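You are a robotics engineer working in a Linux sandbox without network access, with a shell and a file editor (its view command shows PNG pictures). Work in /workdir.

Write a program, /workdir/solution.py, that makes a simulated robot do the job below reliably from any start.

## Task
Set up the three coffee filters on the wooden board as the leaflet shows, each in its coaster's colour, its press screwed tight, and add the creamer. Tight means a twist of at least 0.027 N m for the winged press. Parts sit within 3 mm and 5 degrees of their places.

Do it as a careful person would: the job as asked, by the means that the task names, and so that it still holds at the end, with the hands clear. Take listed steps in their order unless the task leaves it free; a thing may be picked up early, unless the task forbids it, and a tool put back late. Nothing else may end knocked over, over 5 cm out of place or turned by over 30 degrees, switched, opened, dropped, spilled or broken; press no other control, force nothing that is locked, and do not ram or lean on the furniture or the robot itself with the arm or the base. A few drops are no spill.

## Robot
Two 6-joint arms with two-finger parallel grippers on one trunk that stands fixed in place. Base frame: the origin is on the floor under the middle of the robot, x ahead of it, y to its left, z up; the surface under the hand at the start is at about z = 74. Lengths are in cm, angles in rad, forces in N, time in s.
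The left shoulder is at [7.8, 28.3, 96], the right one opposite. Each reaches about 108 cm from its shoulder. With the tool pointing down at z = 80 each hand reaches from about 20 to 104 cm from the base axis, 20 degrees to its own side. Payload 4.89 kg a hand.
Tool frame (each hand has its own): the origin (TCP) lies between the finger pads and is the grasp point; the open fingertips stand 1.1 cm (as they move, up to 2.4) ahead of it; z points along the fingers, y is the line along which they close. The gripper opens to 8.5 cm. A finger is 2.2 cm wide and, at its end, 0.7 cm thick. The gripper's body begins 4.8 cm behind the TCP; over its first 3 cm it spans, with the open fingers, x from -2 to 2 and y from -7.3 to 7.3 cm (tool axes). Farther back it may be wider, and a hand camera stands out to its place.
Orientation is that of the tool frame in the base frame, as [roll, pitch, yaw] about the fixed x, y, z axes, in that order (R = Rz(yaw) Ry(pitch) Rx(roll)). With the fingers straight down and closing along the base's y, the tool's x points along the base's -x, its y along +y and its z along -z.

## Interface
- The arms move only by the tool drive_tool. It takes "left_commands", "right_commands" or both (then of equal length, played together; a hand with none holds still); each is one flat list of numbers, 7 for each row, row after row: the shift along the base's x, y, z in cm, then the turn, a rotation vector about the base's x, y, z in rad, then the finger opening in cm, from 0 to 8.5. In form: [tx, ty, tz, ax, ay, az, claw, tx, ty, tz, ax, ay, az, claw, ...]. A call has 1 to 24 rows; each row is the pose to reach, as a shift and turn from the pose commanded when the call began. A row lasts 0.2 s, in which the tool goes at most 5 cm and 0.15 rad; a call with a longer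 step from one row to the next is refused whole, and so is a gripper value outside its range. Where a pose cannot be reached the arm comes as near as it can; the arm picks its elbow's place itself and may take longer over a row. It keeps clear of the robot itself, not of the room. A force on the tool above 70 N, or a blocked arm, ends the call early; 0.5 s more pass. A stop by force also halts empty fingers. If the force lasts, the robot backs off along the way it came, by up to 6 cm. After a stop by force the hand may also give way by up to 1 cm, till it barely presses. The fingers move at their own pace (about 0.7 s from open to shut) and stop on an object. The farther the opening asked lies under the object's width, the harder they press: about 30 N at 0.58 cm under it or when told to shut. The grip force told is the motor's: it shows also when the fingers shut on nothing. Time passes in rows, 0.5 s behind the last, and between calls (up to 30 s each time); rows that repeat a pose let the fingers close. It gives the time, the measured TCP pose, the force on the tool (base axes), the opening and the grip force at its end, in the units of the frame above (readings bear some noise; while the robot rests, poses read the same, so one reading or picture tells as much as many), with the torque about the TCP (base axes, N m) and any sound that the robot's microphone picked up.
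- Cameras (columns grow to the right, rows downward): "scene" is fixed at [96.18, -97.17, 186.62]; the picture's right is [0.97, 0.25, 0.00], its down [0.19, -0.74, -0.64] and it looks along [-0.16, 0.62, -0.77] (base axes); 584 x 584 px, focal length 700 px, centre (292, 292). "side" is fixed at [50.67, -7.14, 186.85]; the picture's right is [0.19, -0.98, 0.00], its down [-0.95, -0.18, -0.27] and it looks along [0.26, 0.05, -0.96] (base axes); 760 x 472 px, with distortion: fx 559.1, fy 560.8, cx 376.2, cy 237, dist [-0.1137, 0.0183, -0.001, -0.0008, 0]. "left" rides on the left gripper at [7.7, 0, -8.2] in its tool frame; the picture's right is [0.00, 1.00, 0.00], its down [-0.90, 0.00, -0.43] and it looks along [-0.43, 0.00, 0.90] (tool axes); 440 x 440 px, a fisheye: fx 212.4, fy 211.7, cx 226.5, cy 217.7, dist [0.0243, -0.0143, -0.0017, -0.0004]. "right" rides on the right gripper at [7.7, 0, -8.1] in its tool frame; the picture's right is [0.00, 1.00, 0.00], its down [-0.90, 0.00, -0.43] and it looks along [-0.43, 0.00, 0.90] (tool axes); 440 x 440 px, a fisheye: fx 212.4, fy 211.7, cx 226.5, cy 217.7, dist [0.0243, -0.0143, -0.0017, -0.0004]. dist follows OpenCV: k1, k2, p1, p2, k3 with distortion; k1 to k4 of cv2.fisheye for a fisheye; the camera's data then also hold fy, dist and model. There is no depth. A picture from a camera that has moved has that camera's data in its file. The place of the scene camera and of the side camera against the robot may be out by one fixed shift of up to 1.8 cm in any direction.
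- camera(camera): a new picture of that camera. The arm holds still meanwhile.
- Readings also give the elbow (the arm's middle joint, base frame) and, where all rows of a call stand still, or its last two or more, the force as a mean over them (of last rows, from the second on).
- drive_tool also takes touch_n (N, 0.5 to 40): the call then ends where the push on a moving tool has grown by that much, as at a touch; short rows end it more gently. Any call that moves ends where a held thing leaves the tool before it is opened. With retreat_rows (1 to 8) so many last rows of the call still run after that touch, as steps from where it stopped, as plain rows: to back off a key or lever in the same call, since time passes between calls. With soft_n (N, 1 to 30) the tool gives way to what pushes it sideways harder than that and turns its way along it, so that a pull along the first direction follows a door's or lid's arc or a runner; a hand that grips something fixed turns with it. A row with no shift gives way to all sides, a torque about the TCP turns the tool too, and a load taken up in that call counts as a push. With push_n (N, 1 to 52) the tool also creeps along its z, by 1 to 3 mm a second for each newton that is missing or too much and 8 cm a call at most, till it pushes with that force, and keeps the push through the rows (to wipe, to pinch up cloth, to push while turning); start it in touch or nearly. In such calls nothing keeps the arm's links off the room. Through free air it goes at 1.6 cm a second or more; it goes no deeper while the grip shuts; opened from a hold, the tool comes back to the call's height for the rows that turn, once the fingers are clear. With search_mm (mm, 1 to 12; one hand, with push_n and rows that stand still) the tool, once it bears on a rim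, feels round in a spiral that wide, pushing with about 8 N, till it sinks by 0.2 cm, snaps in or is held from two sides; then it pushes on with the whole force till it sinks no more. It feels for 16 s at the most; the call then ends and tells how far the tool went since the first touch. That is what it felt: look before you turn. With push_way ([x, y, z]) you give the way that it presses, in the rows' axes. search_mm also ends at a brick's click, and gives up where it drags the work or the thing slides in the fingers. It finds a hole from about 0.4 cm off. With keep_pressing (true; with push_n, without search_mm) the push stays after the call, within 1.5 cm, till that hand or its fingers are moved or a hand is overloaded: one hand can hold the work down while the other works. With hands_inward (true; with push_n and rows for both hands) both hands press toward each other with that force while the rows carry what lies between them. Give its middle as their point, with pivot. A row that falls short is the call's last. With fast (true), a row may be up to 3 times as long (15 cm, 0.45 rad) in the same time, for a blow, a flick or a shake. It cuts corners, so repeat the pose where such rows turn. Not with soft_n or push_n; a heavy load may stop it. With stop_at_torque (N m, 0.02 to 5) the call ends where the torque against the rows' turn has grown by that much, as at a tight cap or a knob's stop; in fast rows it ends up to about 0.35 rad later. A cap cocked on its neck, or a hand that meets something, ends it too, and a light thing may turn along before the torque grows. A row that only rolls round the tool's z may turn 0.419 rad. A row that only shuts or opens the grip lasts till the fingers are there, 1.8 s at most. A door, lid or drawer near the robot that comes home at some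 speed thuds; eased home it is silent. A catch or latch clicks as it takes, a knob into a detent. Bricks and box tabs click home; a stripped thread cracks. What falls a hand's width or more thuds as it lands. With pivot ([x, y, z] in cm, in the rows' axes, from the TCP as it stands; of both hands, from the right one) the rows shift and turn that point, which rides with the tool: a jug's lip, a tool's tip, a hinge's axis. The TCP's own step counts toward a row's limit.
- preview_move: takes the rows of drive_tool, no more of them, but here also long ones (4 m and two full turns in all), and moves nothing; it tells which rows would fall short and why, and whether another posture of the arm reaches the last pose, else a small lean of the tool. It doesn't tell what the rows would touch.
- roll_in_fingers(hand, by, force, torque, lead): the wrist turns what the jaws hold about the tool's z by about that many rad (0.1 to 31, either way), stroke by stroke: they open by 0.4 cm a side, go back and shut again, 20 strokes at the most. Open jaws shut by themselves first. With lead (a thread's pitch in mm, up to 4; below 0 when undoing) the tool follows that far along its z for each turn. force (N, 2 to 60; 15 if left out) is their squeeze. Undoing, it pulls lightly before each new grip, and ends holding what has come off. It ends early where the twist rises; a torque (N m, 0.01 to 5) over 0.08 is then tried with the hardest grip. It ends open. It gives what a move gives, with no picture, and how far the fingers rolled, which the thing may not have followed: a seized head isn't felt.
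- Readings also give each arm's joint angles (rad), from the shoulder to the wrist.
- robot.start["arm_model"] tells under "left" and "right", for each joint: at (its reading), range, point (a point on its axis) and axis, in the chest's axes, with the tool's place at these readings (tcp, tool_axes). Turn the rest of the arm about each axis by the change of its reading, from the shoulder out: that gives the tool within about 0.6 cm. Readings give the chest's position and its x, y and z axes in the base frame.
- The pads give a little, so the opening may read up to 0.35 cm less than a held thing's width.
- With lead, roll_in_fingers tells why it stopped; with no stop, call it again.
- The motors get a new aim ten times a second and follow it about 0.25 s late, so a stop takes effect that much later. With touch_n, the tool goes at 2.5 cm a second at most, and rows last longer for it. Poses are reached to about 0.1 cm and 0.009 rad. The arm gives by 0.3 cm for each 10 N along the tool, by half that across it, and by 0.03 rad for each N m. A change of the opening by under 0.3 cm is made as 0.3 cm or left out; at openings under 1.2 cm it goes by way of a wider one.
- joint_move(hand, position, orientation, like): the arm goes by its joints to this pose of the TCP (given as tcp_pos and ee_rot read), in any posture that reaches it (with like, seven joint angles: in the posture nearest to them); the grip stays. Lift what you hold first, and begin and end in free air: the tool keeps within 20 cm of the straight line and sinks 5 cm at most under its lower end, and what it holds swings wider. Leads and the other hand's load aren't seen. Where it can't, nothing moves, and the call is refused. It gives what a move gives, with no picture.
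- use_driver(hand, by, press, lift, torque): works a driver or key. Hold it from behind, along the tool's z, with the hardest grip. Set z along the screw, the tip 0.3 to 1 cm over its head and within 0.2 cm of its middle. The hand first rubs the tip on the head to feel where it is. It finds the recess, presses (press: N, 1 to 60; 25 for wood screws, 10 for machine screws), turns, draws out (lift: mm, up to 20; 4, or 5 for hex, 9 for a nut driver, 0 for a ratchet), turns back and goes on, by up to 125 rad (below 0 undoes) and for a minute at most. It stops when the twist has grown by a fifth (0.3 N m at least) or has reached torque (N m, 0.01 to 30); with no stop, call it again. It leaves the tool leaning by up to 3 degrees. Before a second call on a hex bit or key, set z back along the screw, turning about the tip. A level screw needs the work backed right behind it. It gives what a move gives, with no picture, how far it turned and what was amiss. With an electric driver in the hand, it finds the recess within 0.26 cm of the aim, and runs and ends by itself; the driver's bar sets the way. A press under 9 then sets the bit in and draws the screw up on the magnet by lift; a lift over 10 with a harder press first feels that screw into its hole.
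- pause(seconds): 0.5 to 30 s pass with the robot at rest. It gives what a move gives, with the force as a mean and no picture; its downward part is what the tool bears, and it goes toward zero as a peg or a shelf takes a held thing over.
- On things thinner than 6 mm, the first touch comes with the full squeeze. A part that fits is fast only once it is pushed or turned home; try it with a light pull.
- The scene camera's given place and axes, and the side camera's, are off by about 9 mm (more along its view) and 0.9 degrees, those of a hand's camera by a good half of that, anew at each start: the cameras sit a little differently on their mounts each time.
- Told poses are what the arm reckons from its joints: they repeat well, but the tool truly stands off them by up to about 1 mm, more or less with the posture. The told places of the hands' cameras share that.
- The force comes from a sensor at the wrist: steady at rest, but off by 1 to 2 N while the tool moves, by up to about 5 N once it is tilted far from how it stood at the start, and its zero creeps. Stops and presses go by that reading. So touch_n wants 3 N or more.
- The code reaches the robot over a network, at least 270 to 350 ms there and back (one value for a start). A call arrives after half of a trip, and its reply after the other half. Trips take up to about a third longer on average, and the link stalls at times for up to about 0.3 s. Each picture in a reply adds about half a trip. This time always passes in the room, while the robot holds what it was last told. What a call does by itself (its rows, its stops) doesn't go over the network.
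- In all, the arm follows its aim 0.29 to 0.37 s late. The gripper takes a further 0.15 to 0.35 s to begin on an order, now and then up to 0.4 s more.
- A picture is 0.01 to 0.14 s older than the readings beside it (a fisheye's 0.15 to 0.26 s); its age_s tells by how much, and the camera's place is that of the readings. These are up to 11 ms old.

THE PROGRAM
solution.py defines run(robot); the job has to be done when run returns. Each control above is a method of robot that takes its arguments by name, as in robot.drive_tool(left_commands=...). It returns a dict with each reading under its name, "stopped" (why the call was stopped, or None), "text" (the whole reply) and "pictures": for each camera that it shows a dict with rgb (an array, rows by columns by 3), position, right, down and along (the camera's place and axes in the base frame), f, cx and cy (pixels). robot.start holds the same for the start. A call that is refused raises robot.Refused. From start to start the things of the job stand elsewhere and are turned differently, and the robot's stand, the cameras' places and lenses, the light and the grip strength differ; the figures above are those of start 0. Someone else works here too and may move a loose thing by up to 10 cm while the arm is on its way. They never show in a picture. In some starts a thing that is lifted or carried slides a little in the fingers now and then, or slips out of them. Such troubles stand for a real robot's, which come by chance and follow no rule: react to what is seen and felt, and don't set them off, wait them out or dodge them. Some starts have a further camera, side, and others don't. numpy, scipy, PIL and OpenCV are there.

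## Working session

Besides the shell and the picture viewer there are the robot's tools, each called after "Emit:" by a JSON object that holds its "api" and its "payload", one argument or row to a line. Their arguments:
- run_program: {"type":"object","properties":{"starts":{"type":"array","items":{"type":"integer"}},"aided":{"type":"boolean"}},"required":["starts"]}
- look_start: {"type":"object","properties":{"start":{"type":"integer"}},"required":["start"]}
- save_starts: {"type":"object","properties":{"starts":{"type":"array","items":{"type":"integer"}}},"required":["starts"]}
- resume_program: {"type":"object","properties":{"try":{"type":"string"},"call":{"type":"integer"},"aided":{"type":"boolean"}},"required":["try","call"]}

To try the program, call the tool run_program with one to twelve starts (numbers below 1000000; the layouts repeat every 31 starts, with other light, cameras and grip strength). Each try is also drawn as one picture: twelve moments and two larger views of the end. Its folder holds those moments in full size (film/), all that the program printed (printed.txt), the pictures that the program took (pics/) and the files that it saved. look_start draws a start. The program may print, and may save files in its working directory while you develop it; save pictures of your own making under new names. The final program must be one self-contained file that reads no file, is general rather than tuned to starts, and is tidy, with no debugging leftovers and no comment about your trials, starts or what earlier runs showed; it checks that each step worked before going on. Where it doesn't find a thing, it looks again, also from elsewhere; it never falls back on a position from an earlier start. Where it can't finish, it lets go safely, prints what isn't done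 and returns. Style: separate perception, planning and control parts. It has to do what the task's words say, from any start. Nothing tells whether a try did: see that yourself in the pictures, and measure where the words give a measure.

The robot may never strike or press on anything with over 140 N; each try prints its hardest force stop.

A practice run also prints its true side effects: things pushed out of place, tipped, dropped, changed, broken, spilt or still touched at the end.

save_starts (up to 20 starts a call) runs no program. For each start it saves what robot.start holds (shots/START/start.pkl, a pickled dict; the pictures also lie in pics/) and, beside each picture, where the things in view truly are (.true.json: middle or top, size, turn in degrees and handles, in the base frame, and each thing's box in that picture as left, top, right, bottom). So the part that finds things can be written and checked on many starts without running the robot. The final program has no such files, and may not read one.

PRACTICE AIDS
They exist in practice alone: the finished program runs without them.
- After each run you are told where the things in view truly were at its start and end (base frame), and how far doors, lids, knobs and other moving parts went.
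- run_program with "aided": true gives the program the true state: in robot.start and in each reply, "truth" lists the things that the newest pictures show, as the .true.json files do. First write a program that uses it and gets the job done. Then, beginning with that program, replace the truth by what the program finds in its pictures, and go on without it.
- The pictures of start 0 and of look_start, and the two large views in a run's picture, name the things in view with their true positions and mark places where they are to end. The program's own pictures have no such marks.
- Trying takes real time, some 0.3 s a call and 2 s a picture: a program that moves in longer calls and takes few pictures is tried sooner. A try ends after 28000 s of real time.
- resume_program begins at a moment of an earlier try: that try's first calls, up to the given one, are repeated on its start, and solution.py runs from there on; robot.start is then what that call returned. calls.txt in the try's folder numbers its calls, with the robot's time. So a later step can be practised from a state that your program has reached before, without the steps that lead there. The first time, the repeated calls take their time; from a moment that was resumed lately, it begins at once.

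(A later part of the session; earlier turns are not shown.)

```bash
cd /workdir && wc -l src/*.py && cat src/s0_model.py
```

```text
   446 src/s0_model.py
   526 src/s1_perception.py
   461 src/s2_planning.py
   164 src/s3_control.py
   529 src/s4_job.py
   151 src/s9_debug.py
  2277 total
"""Sets up three Vietnamese coffee filters and a creamer on their board.

The program has five parts: models (shapes of the things, the arms and the
workplace), perception, planning, control and the job itself.
Lengths are in cm and angles in rad; a "frame" is a 4 x 4 pose in the base frame.
"""
import itertools
from collections import Counter, namedtuple
from functools import partial

import cv2
import numpy as np
from scipy.spatial.transform import Rotation

# ============================================================================
# Models
# ============================================================================

SIDES = ("left", "right")
COLOURS = ("red", "gold", "blue")
DEG = np.pi / 180
X, Y, Z = np.eye(3)
DOWN = np.diag([-1.0, 1.0, -1.0])

TABLE = 74.0
BOARD_HEIGHT = 1.8
COASTER_HEIGHT = 1.2

# The workplace, measured from the middle coaster (x ahead, y along the row).
COASTER_PLACES = (10.5, 0.0, -10.5)
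CREAMER_PLACE = -18.0
BOARD_SPAN = ((-6.2, 6.2), (-22.5, 17.0))
TABLE_SPAN = ((-32.0, 53.0), (-62.5, 57.5))
RAILING_Y, RAILING_TOP = -65.0, 39.0
LEAFLET_WIDTH, LEAFLET_LENGTH, LEAFLET_FOOT, LEAFLET_LEAN = 42.0, 29.7, 1.0, 30 * DEG


class Trouble(Exception):
    """A step did not work; the job may try it again."""


def shift(x=0.0, y=0.0, z=0.0):
    frame = np.eye(4)
    frame[:3, 3] = x, y, z
    return frame


def turn(vector):
    frame = np.eye(4)
    frame[:3, :3] = Rotation.from_rotvec(vector).as_matrix()
    return frame


def nudge(step):
    """The frame of a small shift (first three numbers) and turn (last three)."""
    return shift(*step[:3]) @ turn(step[3:6])


def inverse(frame):
    return np.linalg.inv(frame)


def carry(frame, points):
    """Points given in a frame (or in a stack of frames), seen from outside it."""
    return points @ np.swapaxes(frame[..., :3, :3], -1, -2) + frame[..., None, :3, 3]


def unit(vectors):
    return vectors / (np.linalg.norm(vectors, axis=-1, keepdims=True) + 1e-12)


def wrap(angle, period=2 * np.pi):
    return (angle + period / 2) % period - period / 2


def heading(vector):
    return np.arctan2(vector[1], vector[0])


def tilt_of(frame):
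    return np.arccos(np.clip(frame[2, 2], -1, 1))


def tool_frames(poses):
    """Frames of tool poses given as (x, y, z, heading, lean, roll)."""
    poses = np.atleast_2d(poses)
    frames = np.tile(np.eye(4), (len(poses), 1, 1))
    frames[:, :3, :3] = Rotation.from_euler("ZYX", poses[:, 3:] * [1, -1, 1]).as_matrix() @ DOWN
    frames[:, :3, 3] = poses[:, :3]
    return frames


def tool_frame(*pose):
    return tool_frames(np.pad(pose, (0, 6 - len(pose))))[0]


def circle(radius, z, count):
    angles = np.linspace(0, 2 * np.pi, count, endpoint=False)
    return np.column_stack([radius * np.cos(angles), radius * np.sin(angles), np.full(count, z)])


class Barrel:
    """A cylinder or cone stump about the z axis of its frame, open on top if it has a bore.

    smooth: the heights of those of its ends that show no edge.
    """

    def __init__(self, r0, z0, r1, z1, bore=None, frame=np.eye(4), smooth=()):
        self.r0, self.z0, self.r1, self.z1 = r0, z0, r1, z1
        self.frame, self.back = frame, inverse(frame)
        self.corners = carry(frame, np.vstack([circle(r0, z0, 20), circle(r1, z1, 20)]))
        low, high = self.corners[:20], self.corners[20:]
        profile = [0 * low + low.mean(0), low, high, 0 * high + high.mean(0)]
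        self.facets = np.vstack([np.stack([a, np.roll(a, -1, 0), np.roll(b, -1, 0), b], axis=1)
                                 for a, b in zip(profile, profile[1:])])
        rims = [(r0, z0), (r1, z1)] + ([(bore, z1)] if bore else [])
        self.rims = np.vstack([circle(r, z, max(12, int(20 * r))) for r, z in rims if z not in smooth])

    def outline(self, eye):
        """Points and tangents of the rims and of the two flanks seen from the eye."""
        eye = carry(self.back, eye[None])[0]
        points, tangents = [self.rims], [unit(np.cross(Z, self.rims))]
        slope = (self.r1 - self.r0) / (self.z1 - self.z0)
        cosine = (self.r0 + slope * (eye[2] - self.z0)) / (np.hypot(*eye[:2]) + 1e-9)
        levels = np.arange(self.z0 + 0.25, self.z1 - 0.2, 0.3)[:, None]
        for sign in (-1, 1) if abs(cosine) < 0.9 else ():
            angle = heading(eye) + sign * np.arccos(cosine)
            out = np.array([np.cos(angle), np.sin(angle), 0])
            points.append((self.r0 + slope * (levels - self.z0)) * out + levels * Z)
            tangents.append(np.tile(unit(slope * out + Z), (len(levels), 1)))
        return carry(self.frame, np.vstack(points)), np.vstack(tangents) @ self.frame[:3, :3].T

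    def hides(self, points, eye, skin=0.04):
        start = carry(self.back, points)
        way = carry(self.back, eye[None]) - start + 1e-9
        a = (way[:, :2] ** 2).sum(1)
        b = (way[:, :2] * start[:, :2]).sum(1)
        c = (start[:, :2] ** 2).sum(1) - (min(self.r0, self.r1) - skin) ** 2
        root = np.sqrt(np.maximum(b * b - a * c, 0))
        ends = (np.array([[self.z0 + skin], [self.z1 - skin]]) - start[:, 2]) / way[:, 2]
        enter = np.maximum(np.maximum((-b - root) / a, ends.min(0)), 0)
        return np.minimum((-b + root) / a, ends.max(0)) > enter


class Block:
    """A box between two corners."""

    def __init__(self, low, high):
        self.low, self.high = np.array(low), np.array(high)
        self.corners = np.array(list(itertools.product(*zip(low, high))))
        self.facets = self.corners[[[0, 1, 3, 2], [4, 6, 7, 5], [0, 4, 5, 1], [2, 3, 7, 6], [0, 2, 6, 4], [1, 5, 7, 3]]]
        points, tangents = [], []
        for first, second in itertools.combinations(self.corners, 2):
            if np.count_nonzero(second - first) == 1:
                count = max(2, int(np.linalg.norm(second - first) / 0.25))
                points.append(np.linspace(first, second, count + 2)[1:-1])
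                tangents.append(np.tile(unit(second - first), (count, 1)))
        self.edges = np.vstack(points), np.vstack(tangents)

    def outline(self, _eye):
        return self.edges

    def hides(self, points, eye, skin=0.04):
        ends = (np.array([[self.low + skin], [self.high - skin]]) - points) / (eye - points + 1e-9)
        return ends.max(0).min(1) > np.maximum(ends.min(0).max(1), 0)


class Kind:
    """A shape with its foot at the origin and its axis along z.

    width and band: how thick it is where it is gripped, and between which heights.
    seat: the height of its foot over the table once it is set up.
    sink: how deep it goes into (or over) what bears it.
    sag: how far it can slide down between the pads and still be held.
    """

    def __init__(self, name, solids, width=0.0, band=(0, 0), seat=0.0, sink=0.0):
        self.name, self.solids = name, solids
        self.width, self.band, self.seat, self.sink = width, band, seat, sink
        self.corners = np.vstack([solid.corners for solid in solids])
        self.height = self.corners[:, 2].max()
        self.radius = np.hypot(*self.corners[:, :2].T).max()
        self.sag = self.height - band[0]

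    def outline(self, eye):
        """Edge points that the shape itself does not hide from the eye, and their tangents."""
        points, tangents = map(np.vstack, zip(*(solid.outline(eye) for solid in self.solids)))
        seen = ~np.any([solid.hides(points, eye) for solid in self.solids], axis=0)
        return points[seen], tangents[seen]


KNOBS = [Barrel(0.43, 2.5, 0.43, 3.5, frame=shift(z=3.65) @ turn(Y * angle))
         for angle in (-90 * DEG, 90 * DEG)]
COASTER = Kind("coaster", [Barrel(3.29, 0, 3.29, COASTER_HEIGHT, bore=2.585)])
SMALL_COASTER = Kind("coaster", [Barrel(2.6, 0, 2.6, COASTER_HEIGHT, bore=2.085)])
GLASS = Kind("glass", [Barrel(2.5, 0, 2.85, 7.5, bore=2.6)],
             width=5.64, band=(4.8, 7.5), seat=1.8, sink=1.2)
CREAMER = Kind("creamer", [Barrel(1.8, 0, 2.2, 2.3, smooth=[2.3]), Barrel(2.2, 2.3, 2.25, 4.15, smooth=[2.3]),
                           Barrel(2.22, 4.38, 2.05, 5.05, bore=1.8)],
               width=4.56, band=(2.6, 4.4), seat=1.8, sink=1.2)
PLATE = Kind("drip plate", [Barrel(2.4, 0, 2.4, 0.8), Barrel(4.1, 0.8, 4.1, 0.95),
                            Barrel(2.89, 0.95, 2.89, 1.87, bore=2.64)],
             width=5.8, band=(1.15, 1.87), seat=8.55, sink=0.8)
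CUP = Kind("cup", [Barrel(2.5, 0, 2.53, 5.5, bore=2.32)] + KNOBS,
           width=5.07, band=(3.0, 5.5), seat=9.55, sink=0.9)
PRESS = Kind("press", [Barrel(2.15, 0, 2.15, 0.2), Barrel(0.55, 0.2, 0.55, 1.7), Barrel(0.47, 1.7, 0.47, 3.7),
                       Block((-1.1, -0.3, 3.7), (1.1, 0.3, 5.2))],
             width=0.6, band=(3.9, 5.2), seat=11.8, sink=3.25)
LID = Kind("lid", [Barrel(2.88, 0, 2.88, 0.85), Barrel(2.6, 0.85, 2.42, 2.3),
                   Barrel(0.8, 2.3, 0.8, 3.6), Barrel(0.8, 3.6, 0.55, 3.9)],
           width=1.6, band=(2.55, 3.9), seat=14.3, sink=1.65)
STACK = (GLASS, PLATE, CUP, PRESS, LID)
ALL_PARTS = ([(GLASS, "grey")] * 3 + [(CREAMER, "grey")] + [(PRESS, "grey")] * 3
             + list(itertools.product((PLATE, CUP, LID), COLOURS)))
# The heights of a press's foot over the table where its thread begins and where it ends.
THREAD_START, THREAD_END = 11.1, 10.75


def resting(kind, rotation):
    """The frame of a shape so turned, lying on z = 0 with its middle over the origin."""
    frame = rotation @ shift(z=-kind.height / 2)
    return shift(z=-carry(frame, kind.corners)[:, 2].min()) @ frame


def tipped(kind, tilt, roll=0):
    """The same for a tilt, and a roll about the shape's own axis, in degrees."""
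    return resting(kind, turn(Y * tilt * DEG) @ turn(Z * roll * DEG))


def all_round(rest, degrees=range(0, 360, 15)):
    return [turn(Z * angle * DEG) @ rest for angle in degrees]


# Groups of ways in which each kind rests on the table: as it is laid out, and after a fall.
UPRIGHT = np.eye(4)
RESTS = {kind: [[UPRIGHT]] for kind in (GLASS, CREAMER, PLATE, CUP, LID)}
RESTS[PRESS] = [all_round(tipped(PRESS, 101.5)) + all_round(tipped(PRESS, 109.8, 90)),
                all_round(UPRIGHT, range(0, 180, 30))]
FALLEN = {GLASS: [all_round(tipped(GLASS, 87.3)), [tipped(GLASS, 180)]],
          CREAMER: [all_round(tipped(CREAMER, 85.3))],
          PLATE: [[tipped(PLATE, 180)]],
          CUP: [all_round(tipped(CUP, 90, 90)), [tipped(CUP, 180)]],
          PRESS: [],
          LID: [all_round(tipped(LID, 139.5)), all_round(tipped(LID, 107.6))]}


def odd_rests(kind, floor):
    """Groups of ways in which a part may lean on something, with its lowest point at that height."""
    rolls = (0, 90) if kind is PRESS else (90,)
    return [all_round(shift(z=floor) @ tipped(kind, tilt, roll), range(0, 360, 20) if tilt % 180 else [0])
            for tilt in range(0, 181, 15) for roll in rolls]


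class Part:
    """One loose thing; colour is "grey" for those that belong to no set."""

    def __init__(self, kind, colour, frame):
        self.kind, self.colour, self.frame = kind, colour, frame
        self.placed = False

    def __str__(self):
        return self.kind.name if self.colour == "grey" else f"{self.colour} {self.kind.name}"

    @property
    def middle(self):
        return (self.frame @ shift(z=self.kind.height / 2))[:3, 3]

    @property
    def upright(self):
        return tilt_of(self.frame) < 20 * DEG

    @property
    def lying(self):
        return 20 * DEG <= tilt_of(self.frame) < 165 * DEG

    @property
    def floor(self):
        """The height over the table of its lowest point."""
        return carry(self.frame, self.kind.corners)[:, 2].min() - TABLE

    @property
    def on_table(self):
        return self.floor < 0.5

    @property
    def bearing(self):
        """The heading of its axis if it lies, else of its knobs or wing."""
        return heading(self.frame[:, 2 if self.lying else 0])

    def cylinders(self):
        """Upright cylinders (x, y, radius, bottom, top) that enclose it."""
        found = []
        for solid in self.kind.solids:
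            points = carry(self.frame, solid.corners)
            centre = points[:, :2].mean(0)
            radius = np.linalg.norm(points[:, :2] - centre, axis=1).max()
            found.append((*centre, radius, points[:, 2].min(), points[:, 2].max()))
        return found


def rest_of(part):
    """A part's frame as if its middle were over the origin of the table."""
    return shift(*-part.middle[:2], -TABLE) @ part.frame


class World:
    """What is known of the table: frames of the board and the leaflet, and the parts."""

    def __init__(self):
        self.board = None
        self.colours = None
        self.leaflet = None
        self.parts = []

    def coaster(self, colour):
        """The frame on the table under the coaster of that colour; "grey" is the creamer's."""
        return self.board @ shift(y=CREAMER_PLACE if colour == "grey"
                                  else COASTER_PLACES[self.colours.index(colour)])

    def ring(self, colour):
        """The coaster of that colour itself."""
        return Part(SMALL_COASTER if colour == "grey" else COASTER, colour,
                    self.coaster(colour) @ shift(z=BOARD_HEIGHT))

    def floors(self, spot):
        """The heights over the table at which a part near the spot may have come to rest."""
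        local = carry(inverse(self.board), np.array([[*spot, TABLE]]))[0, :2]
        low, high = np.transpose(BOARD_SPAN)
        found = {0.0}
        if ((local > low - 3) & (local < high + 3)).all():
            found |= {BOARD_HEIGHT, BOARD_HEIGHT + COASTER_HEIGHT}
        tops = [part.floor + part.kind.height for part in self.parts if np.linalg.norm(part.middle[:2] - spot) < 6]
        if tops:
            found |= {max(0.0, max(tops) - depth) for depth in (0.0, 1.5, 3.0)}
        return found

    def missing(self):
        """The (kind, colour) of the parts whose places are not known."""
        return list((Counter(ALL_PARTS) - Counter((part.kind, part.colour) for part in self.parts)).elements())

    def forget(self, part):
        self.parts = [other for other in self.parts if other is not part]

    def loose(self, kind, colour):
        return [part for part in self.parts if part.kind is kind and not part.placed and part.colour in (colour, "grey")]

    def below(self, part):
        """The set-up parts of the stack that this one is on."""
        return tuple(other for other in self.parts if other.placed and other is not part
                     and np.linalg.norm((other.middle - part.middle)[:2]) < 3.0)

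    def board_clouds(self):
        """The board, as small convex clouds of points."""
        (front, back), (right, left) = BOARD_SPAN
        cuts = np.linspace(right, left, 7)
        return [carry(self.board, np.array(list(itertools.product((front, 0, back), ends, (0, BOARD_HEIGHT + 0.4)))))
                for ends in zip(cuts, cuts[1:])]

    def leaflet_clouds(self):
        """The same for the leaflet with its stand."""
        if self.leaflet is None:
            return []
        cuts, ups = np.linspace(-0.5, 0.5, 7) * (LEAFLET_WIDTH + 1), np.linspace(-1.5, LEAFLET_LENGTH, 6)
        face = [(up * np.sin(LEAFLET_LEAN), LEAFLET_FOOT + up * np.cos(LEAFLET_LEAN)) for up in ups]
        return [carry(self.leaflet, np.array([(x, y, z) for y in ends for x, z in (*strip, (20.0, 0.0))]))
                for ends in zip(cuts, cuts[1:]) for strip in zip(face, face[1:])]


def fingertip(width):
    """How far the fingertips stand ahead of the TCP at this opening."""
    return 1.11 + 5.8 * (np.sqrt(1 - (0.641 - (8.5 - width) / 11.4) ** 2) - 0.7675)


Piece = namedtuple("Piece", "centres radius finger")


def hand_pieces(width):
    """The gripper in its tool frame, as convex clusters of equal spheres."""
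    tip, half = fingertip(width), width / 2
    swing = 0.8 * (1 - width / 8.5) - 0.12
    crank = (3.06 + 3.17 * np.cos(swing), -8.34 + 3.17 * np.sin(swing))
    knuckle, hinge = (half + 2.57, tip - 5.1), (half + 0.77, tip - 4.45)
    pad = list(itertools.product((half, half + 0.75), tip - np.linspace(0, 3.75, 4)))
    links = [(pad, (-1.1, 0, 1.1), 0.0, True),
             ([(half + 0.6, tip - 3.0), hinge, knuckle], (-0.8, 0.8), 0.6, True),
             (np.linspace(knuckle, crank, 3), (-0.6, 0.6), 0.9, False),
             ([crank, (3.06, -8.34)], (0,), 1.4, False),
             (np.linspace(hinge, (1.32, -7.74), 3), (-1.3, 1.3), 0.7, False)]
    pieces = [Piece(np.array([(x, sign * y, z) for x in xs for y, z in profile]), radius, finger)
              for sign in (-1, 1) for profile, xs, radius, finger in links]
    bodies = [(list(itertools.product((-1.2, 1.2), (-1.8, 1.8), [-7.7])), 2.6),
              ([(0, 0, -11.2), (0, 0, -14.2)], 4.4), ([(8.6, 0, -10.0), (5.0, 0, -12.5)], 3.2), ([(-5.5, 0, -11.0)], 3.2)]
    return pieces + [Piece(np.array(centres, float), radius, False) for centres, radius in bodies]


class Arm:
    """Closed-form kinematics of one arm, elbow up; the right arm mirrors the left."""

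    BASE = np.array([6.0, 42.0, 96.0])
    UPPER, FORE, WRIST_SIDE, WRIST_DROP, TOOL = 42.5, 39.22, 13.35, 10.0, 24.2
    LOW = np.array([-2.9, -1.6, 0.16, -1.1, 0.3, -2.98])
    HIGH = np.array([2.9, 1.9, 2.8, 4.7, 2.84, 2.98])
    # Sphere radii: upper arm and elbow, forearm, wrist.
    RADII = np.repeat([6.5, 4.5, 4.8], [6, 9, 10])
    WRIST = 15

    def __init__(self, side):
        self.sign = 1 if side == "left" else -1

    def solve(self, frames):
        """Per tool frame: its margin to the joint limits, the heading that has
        the last joint in mid range, and the centres of the arm's spheres."""
        mirror = np.array([1.0, self.sign, 1.0])
        along, across = frames[:, :3, 2] * mirror, frames[:, :3, 0] * mirror
        wrist = frames[:, :3, 3] * mirror - self.TOOL * along
        reach = (wrist - self.BASE).T
        swing = heading(reach) + np.arcsin(np.minimum(self.WRIST_SIDE / np.hypot(*reach[:2]), 1))
        out = np.column_stack([np.cos(swing), np.sin(swing), 0 * swing])
        aside = np.cross(Z, out)
        link = unit(np.cross(along, aside))
        end = wrist - self.WRIST_DROP * link
        far, high = ((end - self.BASE) * out).sum(1), end[:, 2] - self.BASE[2]
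        cosine = (far ** 2 + high ** 2 - self.UPPER ** 2 - self.FORE ** 2) / (2 * self.UPPER * self.FORE)
        bend = np.arccos(np.clip(cosine, -1, 1))
        pitch = np.arctan2(far, high) - np.arctan2(self.FORE * np.sin(bend), self.UPPER + self.FORE * np.cos(bend))
        nod = pitch + bend - np.arctan2(-link[:, 2], (link * out).sum(1))
        roll = np.arctan2((across * np.cross(along, link)).sum(1), -(across * link).sum(1))
        joints = np.column_stack([swing, pitch, bend, nod, np.arccos(-(along * aside).sum(1)), roll])
        margin = np.minimum(joints - self.LOW, self.HIGH - joints).min(1)
        margin = np.where(cosine > 1, margin - (cosine - 1), margin)
        elbow = self.BASE + self.UPPER * (np.sin(pitch)[:, None] * out + np.cos(pitch)[:, None] * Z)
        chain = [(self.BASE - 13.8 * aside + 0.3 * (elbow - self.BASE), elbow - 13.8 * aside, 5), (elbow - 6 * aside,) * 2 + (1,),
                 (elbow - 0.7 * aside, end + 12.65 * aside, 9), (end + 15 * aside, end + 4 * aside, 4),
                 (end - 2.3 * link, wrist - 4 * link, 3), (wrist - 2.3 * along, wrist + 6 * along, 3)]
        centres = np.concatenate([np.linspace(a, b, count, axis=1) for a, b, count in chain], axis=1)
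        return margin, self.sign * (swing + roll), centres * mirror

    def poses(self, frames):
        """Tool frames as (x, y, z, heading, lean, roll), the heading unwound as the wrist has it."""
        angles = Rotation.from_matrix(frames[:, :3, :3] @ DOWN).as_euler("ZYX") * [1, -1, 1]
        unwound = self.solve(frames)[1]
        angles[:, 0] = unwound + wrap(angles[:, 0] - unwound)
        return np.column_stack([frames[:, :3, 3], angles])


ARMS = {side: Arm(side) for side in SIDES}
```

```bash
cd /workdir && sed -n 1,420p src/s1_perception.py
```

```text
from s0_model import *  # build: drop

# ============================================================================
# Perception
# ============================================================================

BALL = unit(np.array([way for way in itertools.product((-1.0, 0.0, 1.0), repeat=3) if any(way)])) * 1.05
FIELD = 57 * DEG
SURE = 0.42     # the share of an outline that must meet edges to prove that the thing is there


def ramp(values, low, high):
    return np.clip((values - low) / (high - low), 0, 1)


def sample(image, pixels):
    """The image at pixel positions of any shape (..., 2); zero outside it."""
    grid = pixels.reshape(-1, pixels.shape[-2], 2).astype(np.float32)
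    return cv2.remap(image, grid[..., 0], grid[..., 1], cv2.INTER_LINEAR).reshape(pixels.shape[:-1] + image.shape[2:])


class Picture:
    """A hand camera's picture, with what in it is robot, what is table, and the colour of each pixel."""

    def __init__(self, data, robot_pieces, mount, world):
        self.focal, self.centre = np.array([data["f"], data["fy"]]), np.array([data["cx"], data["cy"]])
        self.distortion = np.append(np.asarray(data["dist"])[::-1], 1.0)
        self.told = shift(*data["position"])
        self.told[:3, :3] = np.column_stack([data["right"], data["down"], data["along"]])
        self.rgb, self.shape = data["rgb"], data["rgb"].shape[:2]
        self.robot = [(centres[:, None] + radius * BALL).reshape(-1, 3) for centres, radius in robot_pieces]
        self.interpret(mount, world)

    def interpret(self, mount, world):
        """Reads the picture with what is now known of the camera's mount and of the table."""
        self.frame = self.told @ mount
        self.back, self.eye = inverse(self.frame), self.frame[:3, 3]
        offsets = (np.dstack(np.meshgrid(*map(np.arange, self.shape[::-1]))) - self.centre) / self.focal
        angles = np.linspace(0, 1.6, 400)
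        angle = np.interp(np.linalg.norm(offsets, axis=-1), angles * np.polyval(self.distortion, angles ** 2), angles)
        rays = np.dstack([unit(offsets) * np.sin(angle)[..., None], np.cos(angle)]) @ self.frame[:3, :3].T
        ground = self.eye + rays * ((TABLE - self.eye[2]) / np.minimum(rays[..., 2], -1e-3))[..., None]
        self.clear = (angle < FIELD) & ~self.silhouette(self.robot, 3)
        if world.board is None:
            self.board = np.zeros(self.shape, bool)
            self.table = self.clear & (np.abs(ground[..., 0] - 72) < 25) & (np.abs(ground[..., 1]) < 45)
        else:
            local = carry(inverse(world.board), ground)[..., :2]
            low, high = np.transpose(TABLE_SPAN)
            self.table = self.clear & ((local > low + 0.8) & (local < high - 0.8)).all(-1)
            self.board = self.clear & self.silhouette(world.board_clouds(), 2)
            self.table &= ~self.board & ~self.silhouette(world.leaflet_clouds(), 2)
        self.read_colours()

    def lens(self, points):
        """Pixels of points given in the camera's frame."""
        angle = np.arctan2(np.linalg.norm(points[..., :2], axis=-1), points[..., 2])
        radius = angle * np.polyval(self.distortion, np.minimum(angle, 1.2) ** 2)
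        return unit(points[..., :2]) * radius[..., None] * self.focal + self.centre

    def project(self, points):
        return self.lens(points @ self.back[:3, :3].T + self.back[:3, 3])

    def silhouette(self, clouds, grown=0):
        """The pixels that convex clouds of points cover, grown by so many pixels."""
        mask = np.zeros(self.shape, np.uint8)
        for cloud in clouds:
            local = carry(self.back, cloud)
            local = local[unit(local)[:, 2] > np.cos(85 * DEG)]
            if len(local) > 2:
                cv2.fillConvexPoly(mask, cv2.convexHull(np.round(self.lens(local) * 16).astype(np.int32)), 1, shift=4)
        return cv2.dilate(mask, np.ones((2 * grown + 1,) * 2)) > 0

    def covered(self, parts, grown=0):
        return self.silhouette([carry(part.frame, solid.corners) for part in parts for solid in part.kind.solids], grown)

    def read_colours(self):
        """Sorts pixels by how their hue differs from the table's, which takes out light and colour cast."""
        rgb = self.rgb.astype(np.float32) + 3
        smooth = np.log(cv2.GaussianBlur(rgb, (0, 0), 0.9))
        logs = np.dstack([smooth[..., 0] - smooth[..., 1], smooth[..., 2] - smooth[..., 1], smooth.mean(-1)])
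        wood = np.median(logs[self.table if self.table.sum() > 500 else self.clear], axis=0)
        self.image = cv2.GaussianBlur(rgb, (0, 0), 0.6) / np.float32(np.exp(wood[2]))
        self.hues = logs - wood
        red, blue = self.hues[..., 0], self.hues[..., 1]
        self.tints = {"red": ramp(red, 0.2, 0.4) * ramp(blue, -0.55, -0.3),
                      "gold": ramp(-blue, 0.22, 0.4),
                      "blue": ramp(blue - red, 0.7, 1.0)}
        self.tints["grey"] = ramp(blue - red, 0.06, 0.16) * (1 - self.tints["blue"])
        self.tints["grey"] *= np.where(self.board, ramp(self.hues[..., 2], -0.4, -0.15), 1)
        self.wood = np.clip(1 - sum(self.tints.values()), 0, 1)

    def sharpness(self, point):
        """Pixels per square cm of a level surface at the point; zero where the view is poor."""
        way = self.eye - point
        distance = np.linalg.norm(way)
        if way[2] < 0.35 * distance or not sample(self.clear.view(np.uint8), self.project(point + 2 * BALL)).any():
            return 0.0
        return self.focal.prod() * way[2] / distance ** 3


# A shape to be seen in a picture: its frame is in the camera's, and below the floor it is hidden.
Outline = namedtuple("Outline", "picture usable kind frame floor", defaults=[-1.0])
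Fit = namedtuple("Fit", "values support count")


def fit_edges(place, start, spread, reaches):
    """Moves outlines onto the edges in pictures.

    place(values) lists the outlines. spread: how far each value is expected to lie from its
    start. reaches: how far, in cm, each round looks for an edge. The support is the share of
    the outlines that met one.
    """
    values, prior = np.array(start, float), np.diag(1 / np.array(spread, float) ** 2)
    for reach in reaches:
        varied = [place(values + step) for step in 1e-4 * np.eye(len(values))]
        slopes, offsets, weights = [np.zeros((0, len(values)))], [np.zeros(0)], [np.zeros(0)]
        for index, (picture, usable, kind, frame, floor) in enumerate(place(values)):
            points, tangents = kind.outline(inverse(frame)[:3, 3])
            pixels = picture.lens(carry(frame, points))
            seen = (sample(usable.view(np.uint8), pixels) > 0) & (points[:, 2] > floor)
            if not seen.any():
                continue
            points, tangents, pixels = points[seen], tangents[seen], pixels[seen]
            normals = unit(picture.lens(carry(frame, points + 0.01 * tangents)) - pixels)[:, ::-1] * [-1, 1]
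            scale = picture.focal[0] / np.linalg.norm(frame[:3, 3])
            offset, weight = nearest_edges(picture.image, pixels, normals, max(0.9, reach * scale))
            slopes.append(np.column_stack([((picture.lens(carry(other[index].frame, points)) - pixels) * normals).sum(1)
                                           for other in varied]) / 1e-4)
            offsets.append(offset)
            weights.append(weight)
        slope, offset, weight = map(np.concatenate, (slopes, offsets, weights))
        values += np.linalg.solve(slope.T @ (slope * weight[:, None]) + prior,
                                  slope.T @ (weight * offset) - prior @ (values - start))
    return Fit(values, weight.mean() if len(weight) else 0.0, len(weight))


def nearest_edges(image, pixels, normals, reach):
    """Offsets along the normals to the best edge nearby, and how much to trust each."""
    steps = np.arange(-3 * reach - 1, 3 * reach + 1.01, 0.25)
    profiles = sample(image, pixels[:, None] + steps[:, None] * normals[:, None])
    change = np.linalg.norm(profiles[:, 6:] - profiles[:, :-6], axis=2)
    peaks = change[:, 1:-1] * ((change[:, 1:-1] >= change[:, 2:]) & (change[:, 1:-1] > change[:, :-2]))
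    steps = steps[4:-4]
    scores = peaks ** 2 / (peaks ** 2 + 0.12 ** 2) * np.exp(-(steps / reach) ** 2 / 2)
    return steps[scores.argmax(1)], scores.max(1)


def find_coasters(picture):
    """The board's frame and the colours of its three large coasters in their order, or None."""
    cell = 0.25
    xs, ys = np.arange(50, 100, cell), np.arange(-45, 45, cell)
    pixels = picture.project(np.dstack([*np.meshgrid(xs, ys, indexing="ij"),
                                        np.full((len(xs), len(ys)), TABLE + BOARD_HEIGHT + COASTER_HEIGHT)]))
    radius = np.hypot(*np.meshgrid(*[np.arange(-20, 21) * cell] * 2))
    ring, hole, round_it = (radius > 2.5) & (radius < 3.3), radius < 1.5, (radius > 4.2) & (radius < 5)
    template = ring / ring.sum() - hole / hole.sum() - round_it / round_it.sum()
    scores = {colour: cv2.dilate(cv2.filter2D(sample(picture.tints[colour] * picture.clear, pixels), -1, template),
                                 np.ones((3, 3))) for colour in COLOURS}
    best = (0.35, None)
    for angle, order in itertools.product(np.arange(-12, 13, 2) * DEG, itertools.permutations(COLOURS)):
        along = np.array([-np.sin(angle), np.cos(angle)]) / cell
        row = [np.roll(scores[colour], np.round(-place * along).astype(int), (0, 1))
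               for colour, place in zip(order, COASTER_PLACES)]
        total = (np.min(row, axis=0) + np.mean(row, axis=0)) / 2
        i, j = np.unravel_index(total.argmax(), total.shape)
        if total[i, j] > best[0]:
            best = (total[i, j], (shift(xs[i], ys[j], TABLE) @ turn(Z * angle), order))
    return best[1]


def calibrate(pictures, board):
    """The true mounts of the hand cameras and the board's frame, from views of the coasters."""
    sides = list(pictures)
    coasters = [(COASTER, y) for y in COASTER_PLACES] + [(SMALL_COASTER, CREAMER_PLACE)]

    def unpack(values):
        return (board @ shift(*values[:2]) @ turn(Z * values[2]),
                {side: nudge(values[3 + 6 * i:]) for i, side in enumerate(sides)})

    def place(values):
        frame, mounts = unpack(values)
        seen = [(picture, inverse(picture.told @ mounts[side]) @ frame) for side in sides for picture in pictures[side]]
        return [Outline(picture, picture.clear, kind, local @ shift(0, y, BOARD_HEIGHT))
                for picture, local in seen for kind, y in coasters]

    spread = [1.0, 1.0, 0.05] + ([0.4] * 3 + [0.008] * 3) * len(sides)
    fit = fit_edges(place, np.zeros(len(spread)), spread, (1.0, 1.0, 0.8, 0.8, 0.6, 0.6, 0.35, 0.35, 0.2, 0.15, 0.1, 0.1))
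    return (*unpack(fit.values), fit.support)


def find_leaflet(pictures, board):
    """The frame under the middle of the leaflet's lower edge: paper just inside its border, wood just outside."""
    def border(inset):
        half = LEAFLET_WIDTH / 2 - inset
        flat = ([(y, inset) for y in np.linspace(-18, 18, 13)]
                + [(y, up) for y in (-half, half) for up in np.linspace(2, 14, 6)])
        return np.array([(up * np.sin(LEAFLET_LEAN), y, LEAFLET_FOOT + up * np.cos(LEAFLET_LEAN)) for y, up in flat])

    frame = board @ shift(x=25)
    for step, count in ((2.5, 4), (1.0, 3), (0.4, 3)):
        steps = np.arange(-count, count + 1) * step
        frames = np.array([frame @ shift(x, y) @ turn(Z * angle * 1.5 * DEG)
                           for x, y, angle in itertools.product(steps, repeat=3)])
        score = sum(sign * sample((2 * picture.wood - 1) * picture.table,
                                  picture.project(carry(frames, border(-sign * step)))).sum(1)
                    for picture in pictures for sign in (-1, 1))
        frame = frames[score.argmax()]
    return frame


Sighting = namedtuple("Sighting", "gain quality kind frame")
CELL = 0.2


def evidence(picture, colour, others):
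    """Per pixel: 1 where it has the colour, -1 where it is bare table, 0 where it tells nothing."""
    return (picture.tints[colour] - picture.wood) * (picture.table & ~picture.covered(others, 2))


def evidence_anywhere(picture, colour, others):
    """The same, also on the board and in front of things of another colour."""
    alike = [other for other in others if other.colour == colour or (colour == "grey" and other.kind in RESTS)]
    values = picture.tints[colour] - picture.wood * ~picture.covered(others, 2)
    return values * ((picture.table | picture.board) & ~picture.covered(alike, 2))


def best_views(pictures, point, count):
    ranked = sorted(((picture.sharpness(point), index) for index, picture in enumerate(pictures)), reverse=True)
    return [index for sharpness, index in ranked[:count] if sharpness > 0]


def template(kind, frame, eye, half):
    """The silhouette that the eye sees on the level z = 0, in cells: 1 where it shows the thing's colour.

    A polished press mirrors the table in the faces that throw the view downwards; they are 2.
    """
    def cells(points):
        flat = eye + (points - eye) * eye[2] / np.maximum(eye[2] - points[..., 2:], 2.0)
        return np.round((flat[..., :2] / CELL + half) * 16).astype(np.int32)

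    layers = np.zeros((2 * half + 1, 2 * half + 1), np.uint8)
    for solid in kind.solids if (eye - frame[:3, 3]) @ frame[:3, 2] > 0 else kind.solids[::-1]:
        cv2.fillConvexPoly(layers, cv2.convexHull(cells(carry(frame, solid.corners))), 1 + (kind is PRESS), shift=4)
        if kind is PRESS:
            facets = solid.facets @ frame[:3, :3].T + frame[:3, 3]
            normals = unit(np.cross(facets[:, 2] - facets[:, 0], facets[:, 3] - facets[:, 1]))
            sight = unit(eye - frame[:3, 3])
            facing = normals @ sight
            gleaming = (facing > 0) & (2 * facing * normals[:, 2] - sight[2] > 0.05)
            cv2.fillPoly(layers, list(cells(facets[gleaming])), 1, shift=4)
    return layers


def match_silhouettes(pictures, maps, kind, rests, spot, reach=3.0):
    """For each way the kind may rest near the spot: where its silhouettes fit the evidence best."""
    corners = carry(rests[0], kind.corners)
    level = corners[:, 2].mean()
    centre, span = np.append(spot, TABLE + level), int(reach / CELL)
    gains, areas = np.zeros((2, len(rests), 2 * span + 1, 2 * span + 1))
    for index in best_views(pictures, centre, 4):
        picture, eye = pictures[index], pictures[index].eye - centre
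        stretch = np.abs(corners[:, 2] - level).max() * (np.hypot(*eye[:2]) + 4) / max(eye[2] - level, 2.0)
        half = int(min(np.hypot(*corners[:, :2].T).max() + stretch + 0.5, 12) / CELL)
        steps = np.arange(-half - span, half + span + 1) * CELL
        patch = sample(maps[index], picture.project(centre + np.dstack(np.meshgrid(steps, steps, [0.0]))))
        mirrored = np.maximum(0.6 * patch, 0.06 * patch)
        weight = picture.sharpness(centre) * CELL ** 2
        for number, rest in enumerate(rests):
            layers = template(kind, shift(z=-level) @ rest, eye, half)
            for layer, values in ((1, patch), (2, mirrored))[:1 + (kind is PRESS)]:
                shape = (layers == layer).astype(np.float32)
                gains[number] += weight * cv2.matchTemplate(values, shape, cv2.TM_CCORR)
                areas[number] += weight * cv2.matchTemplate(np.abs(values), shape, cv2.TM_CCORR)
    found = []
    for rest, gain, area in zip(rests, gains, areas):
        peak = np.unravel_index(gain.argmax(), gain.shape)
        top = np.argwhere(gain >= gain[peak] - 0.03 * abs(gain[peak]))
        middle = top[np.abs(top - peak).max(1) <= 3].mean(0)[::-1]
        frame = shift(*(spot + (middle - span) * CELL), TABLE) @ rest
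        found.append(Sighting(gain[peak], gain[peak] / (area[peak] + 20), kind, frame))
    return found


def coloured_spots(pictures, maps, board, levels):
    """Places on the table over which, at one of the levels, the views agree that there is something of the colour."""
    cell, share = 0.5, 0.0
    xs, ys = np.meshgrid(*(np.arange(*span, cell) for span in TABLE_SPAN), indexing="ij")
    for level in levels:
        points = carry(board, np.dstack([xs, ys, np.full(xs.shape, level)]))
        total, weights = 0.0, 2.0
        for picture, values in zip(pictures, maps):
            way = picture.eye - points
            sharpness = picture.focal.prod() * np.maximum(way[..., 2], 0) / np.linalg.norm(way, axis=-1) ** 3
            values = sample(values, picture.project(points)) * sharpness
            total, weights = total + np.maximum(values, 0), weights + np.abs(values)
        possible = (level < 5) | (np.abs(xs) < BOARD_SPAN[0][1])
        share = np.maximum(share, cv2.GaussianBlur(ramp(total / weights, 0.3, 0.7) * possible, (0, 0), 1.2 / cell))
    peaks = np.argwhere((share >= cv2.dilate(share, np.ones((9, 9)))) & (share > 0.05))
    spots = []
    for peak in sorted(map(tuple, peaks), key=lambda peak: -share[peak]):
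        if all(np.linalg.norm(points[peak][:2] - spot) > 2.5 for spot in spots):
            spots.append(points[peak][:2])
    return spots[:8]


def in_front(picture, part, others):
    """The usable pixels for a part: no robot, and none of the parts that stand nearer to the camera."""
    distance = np.linalg.norm(part.middle - picture.eye)
    return picture.clear & ~picture.covered(
        [other for other in others if other is not part and np.linalg.norm(other.middle - picture.eye) < distance], 2)


def fit_loose(pictures, part, others, free=False):
    """Refines where a loose part stands or lies: on the table or, if free, at any height and tilt."""
    views = [(picture, in_front(picture, part, others)) for picture in pictures]
    spot = shift(*part.middle)
    rest = inverse(spot) @ part.frame

    def frame(values):
        return spot @ nudge(values) @ rest

    turning = 0.2 if part.kind is PRESS or part.lying else 1e-4
    spread = (0.5, 0.5, 0.4, 0.1, 0.1, turning) if free else (0.5, 0.5, 1e-4, 1e-5, 1e-5, turning)
    reaches = (0.5, 0.4, 0.3, 0.25) * free + (0.2, 0.15, 0.12, 0.08, 0.05)
    fit = fit_edges(lambda values: [Outline(picture, usable, part.kind, picture.back @ frame(values))
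                                    for picture, usable in views], np.zeros(6), spread, reaches)
    return frame(fit.values), fit


def turned_to_knobs(pictures, cup):
    """The cup's frame, turned about its axis to where its dark knobs stand out from what is beside them."""
    frames = np.array([cup.frame @ turn(Z * angle) for angle in np.arange(0, 360, 2) * DEG])
    points = carry(frames, np.array(list(itertools.product((2.85, 3.1, 3.35), (-0.2, 0, 0.2), (3.5, 3.8)))))
    back, tally = inverse(cup.frame), np.zeros((2, len(frames)))
    for picture in pictures:
        pixels = picture.project(points)
        hidden = CUP.solids[0].hides(carry(back, points).reshape(-1, 3), carry(back, picture.eye[None])[0])
        seen = ~hidden.reshape(len(frames), -1) * sample(picture.clear.view(np.uint8), pixels)
        hues = sample(picture.hues, pixels)
        strange = np.hypot(hues[..., 0] + 0.15, hues[..., 1] - 0.2) + 0.7 * hues[..., 2]
        beside = np.minimum(np.roll(strange, 9, 0), np.roll(strange, -9, 0))
        likeness = np.clip(beside - strange, -0.1, 0.6) - 0.5 * np.clip(strange, 0, 1)
        tally += [(likeness * seen).mean(1), seen.mean(1)]
    score, count = sum(np.roll(tally, step + half, 1) for step in range(-2, 3) for half in (0, 90))
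    lowest = points[..., 2].min(1)
    return frames[np.where(np.minimum(lowest, np.roll(lowest, 90)) > TABLE, score / (count + 1.5), -np.inf).argmax()]


def settle_on(pictures, sightings, colour, others, free=False):
    """Of rival sightings at one place, the part whose outline meets the most edges, and the share that does."""
    rivals = []
    for sighting in sorted(sightings, key=lambda sighting: -sighting.gain):
        alike = any(rival.kind is sighting.kind and rival.frame[:3, 2] @ sighting.frame[:3, 2] > 0.9
                    and abs(rival.frame[:3, 0] @ sighting.frame[:3, 0]) > 0.8
                    and abs(rival.frame[2, 3] - sighting.frame[2, 3]) < 1.0 for rival in rivals)
        if not rivals or (not alike and sighting.gain > 0.55 * rivals[0].gain and len(rivals) < (14 if free else 8)):
            rivals.append(sighting)
    best, best_support, best_score = None, 0.0, -np.inf
    for rival in rivals:
        part = Part(rival.kind, colour, rival.frame)
        views = [pictures[index] for index in best_views(pictures, part.middle, 3)]
        if len(views) < 1 + free:
            continue
        if part.kind is CUP:
            part.frame = turned_to_knobs(views, part)
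        part.frame, fit = fit_loose(views, part, others, free)
        score = fit.support + 0.3 * rival.gain / rivals[0].gain
        if fit.support > 0.25 and score > best_score:
            best, best_support, best_score = part, fit.support, score
            best.note = (round(rival.gain), round(rival.quality, 2), round(fit.support, 2), free)  # build: drop
    return best, best_support


def find_parts(pictures, world, wanted, fallen=False):
    """Those of the wanted (kind, colour) that the pictures show, beside the parts already known.

    fallen: whether they may lie anyhow, also on the board and on other things.
    The presses come last: they are faint, and would be seen in any other grey thing.
    """
    found, wanted = [], list(wanted)
    for colour, presses in [(colour, False) for colour in (*COLOURS, "grey")] + [("grey", True)]:
        while kinds := [kind for kind in RESTS if (kind, colour) in wanted and (kind is PRESS) == presses]:
            part = find_one(pictures, world, world.parts + found, kinds, colour, fallen)
            if part is None:
                break
            found.append(part)
            wanted.remove((part.kind, colour))
    return found


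def find_one(pictures, world, known, kinds, colour, fallen):
    """The clearest part of that colour, and of one of the kinds, that is not yet known; or None."""
    rings = [world.ring(tint) for tint in (*COLOURS, "grey")]
    maps = [evidence_anywhere(picture, colour, known + rings) if fallen else evidence(picture, colour, known)
            for picture in pictures]

    def sightings_at(spot, groups):
        seen = [sighting for kind in kinds for rests in groups(kind)
                for sighting in match_silhouettes(pictures, maps, kind, rests, spot)]
        least = max(25, 0.5 * max(sighting.gain for sighting in seen))
        return [sighting for sighting in seen if sighting.quality > (0.35 if sighting.kind is PRESS else 0.45)
                and sighting.gain > least and not any(overlap(sighting, part) for part in known)]

    spots = coloured_spots(pictures, maps, world.board, (1.4, 4, 7, 10, 13, 16) if fallen else (1.4,))
    places = [(spot, sightings_at(spot, lambda kind: RESTS[kind] + FALLEN[kind] * fallen)) for spot in spots]
    places.sort(key=lambda place: -max((sighting.gain for sighting in place[1]), default=0))
    best, best_support = None, 0.0
    for spot, sightings in places:
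        part, support = settle_on(pictures, sightings, colour, known)
        if support > best_support:
            best, best_support = part, support
        if best_support > (0.55 if fallen else 0):
            return best
    for spot in spots[:3] if fallen else ():
        sightings = sightings_at(spot, lambda kind: [rests for floor in world.floors(spot)
                                                     for rests in odd_rests(kind, floor)])
        part, support = settle_on(pictures, sightings, colour, known, free=True)
        if support - 0.1 > max(best_support, 0.25):
            best, best_support = part, support - 0.1
```

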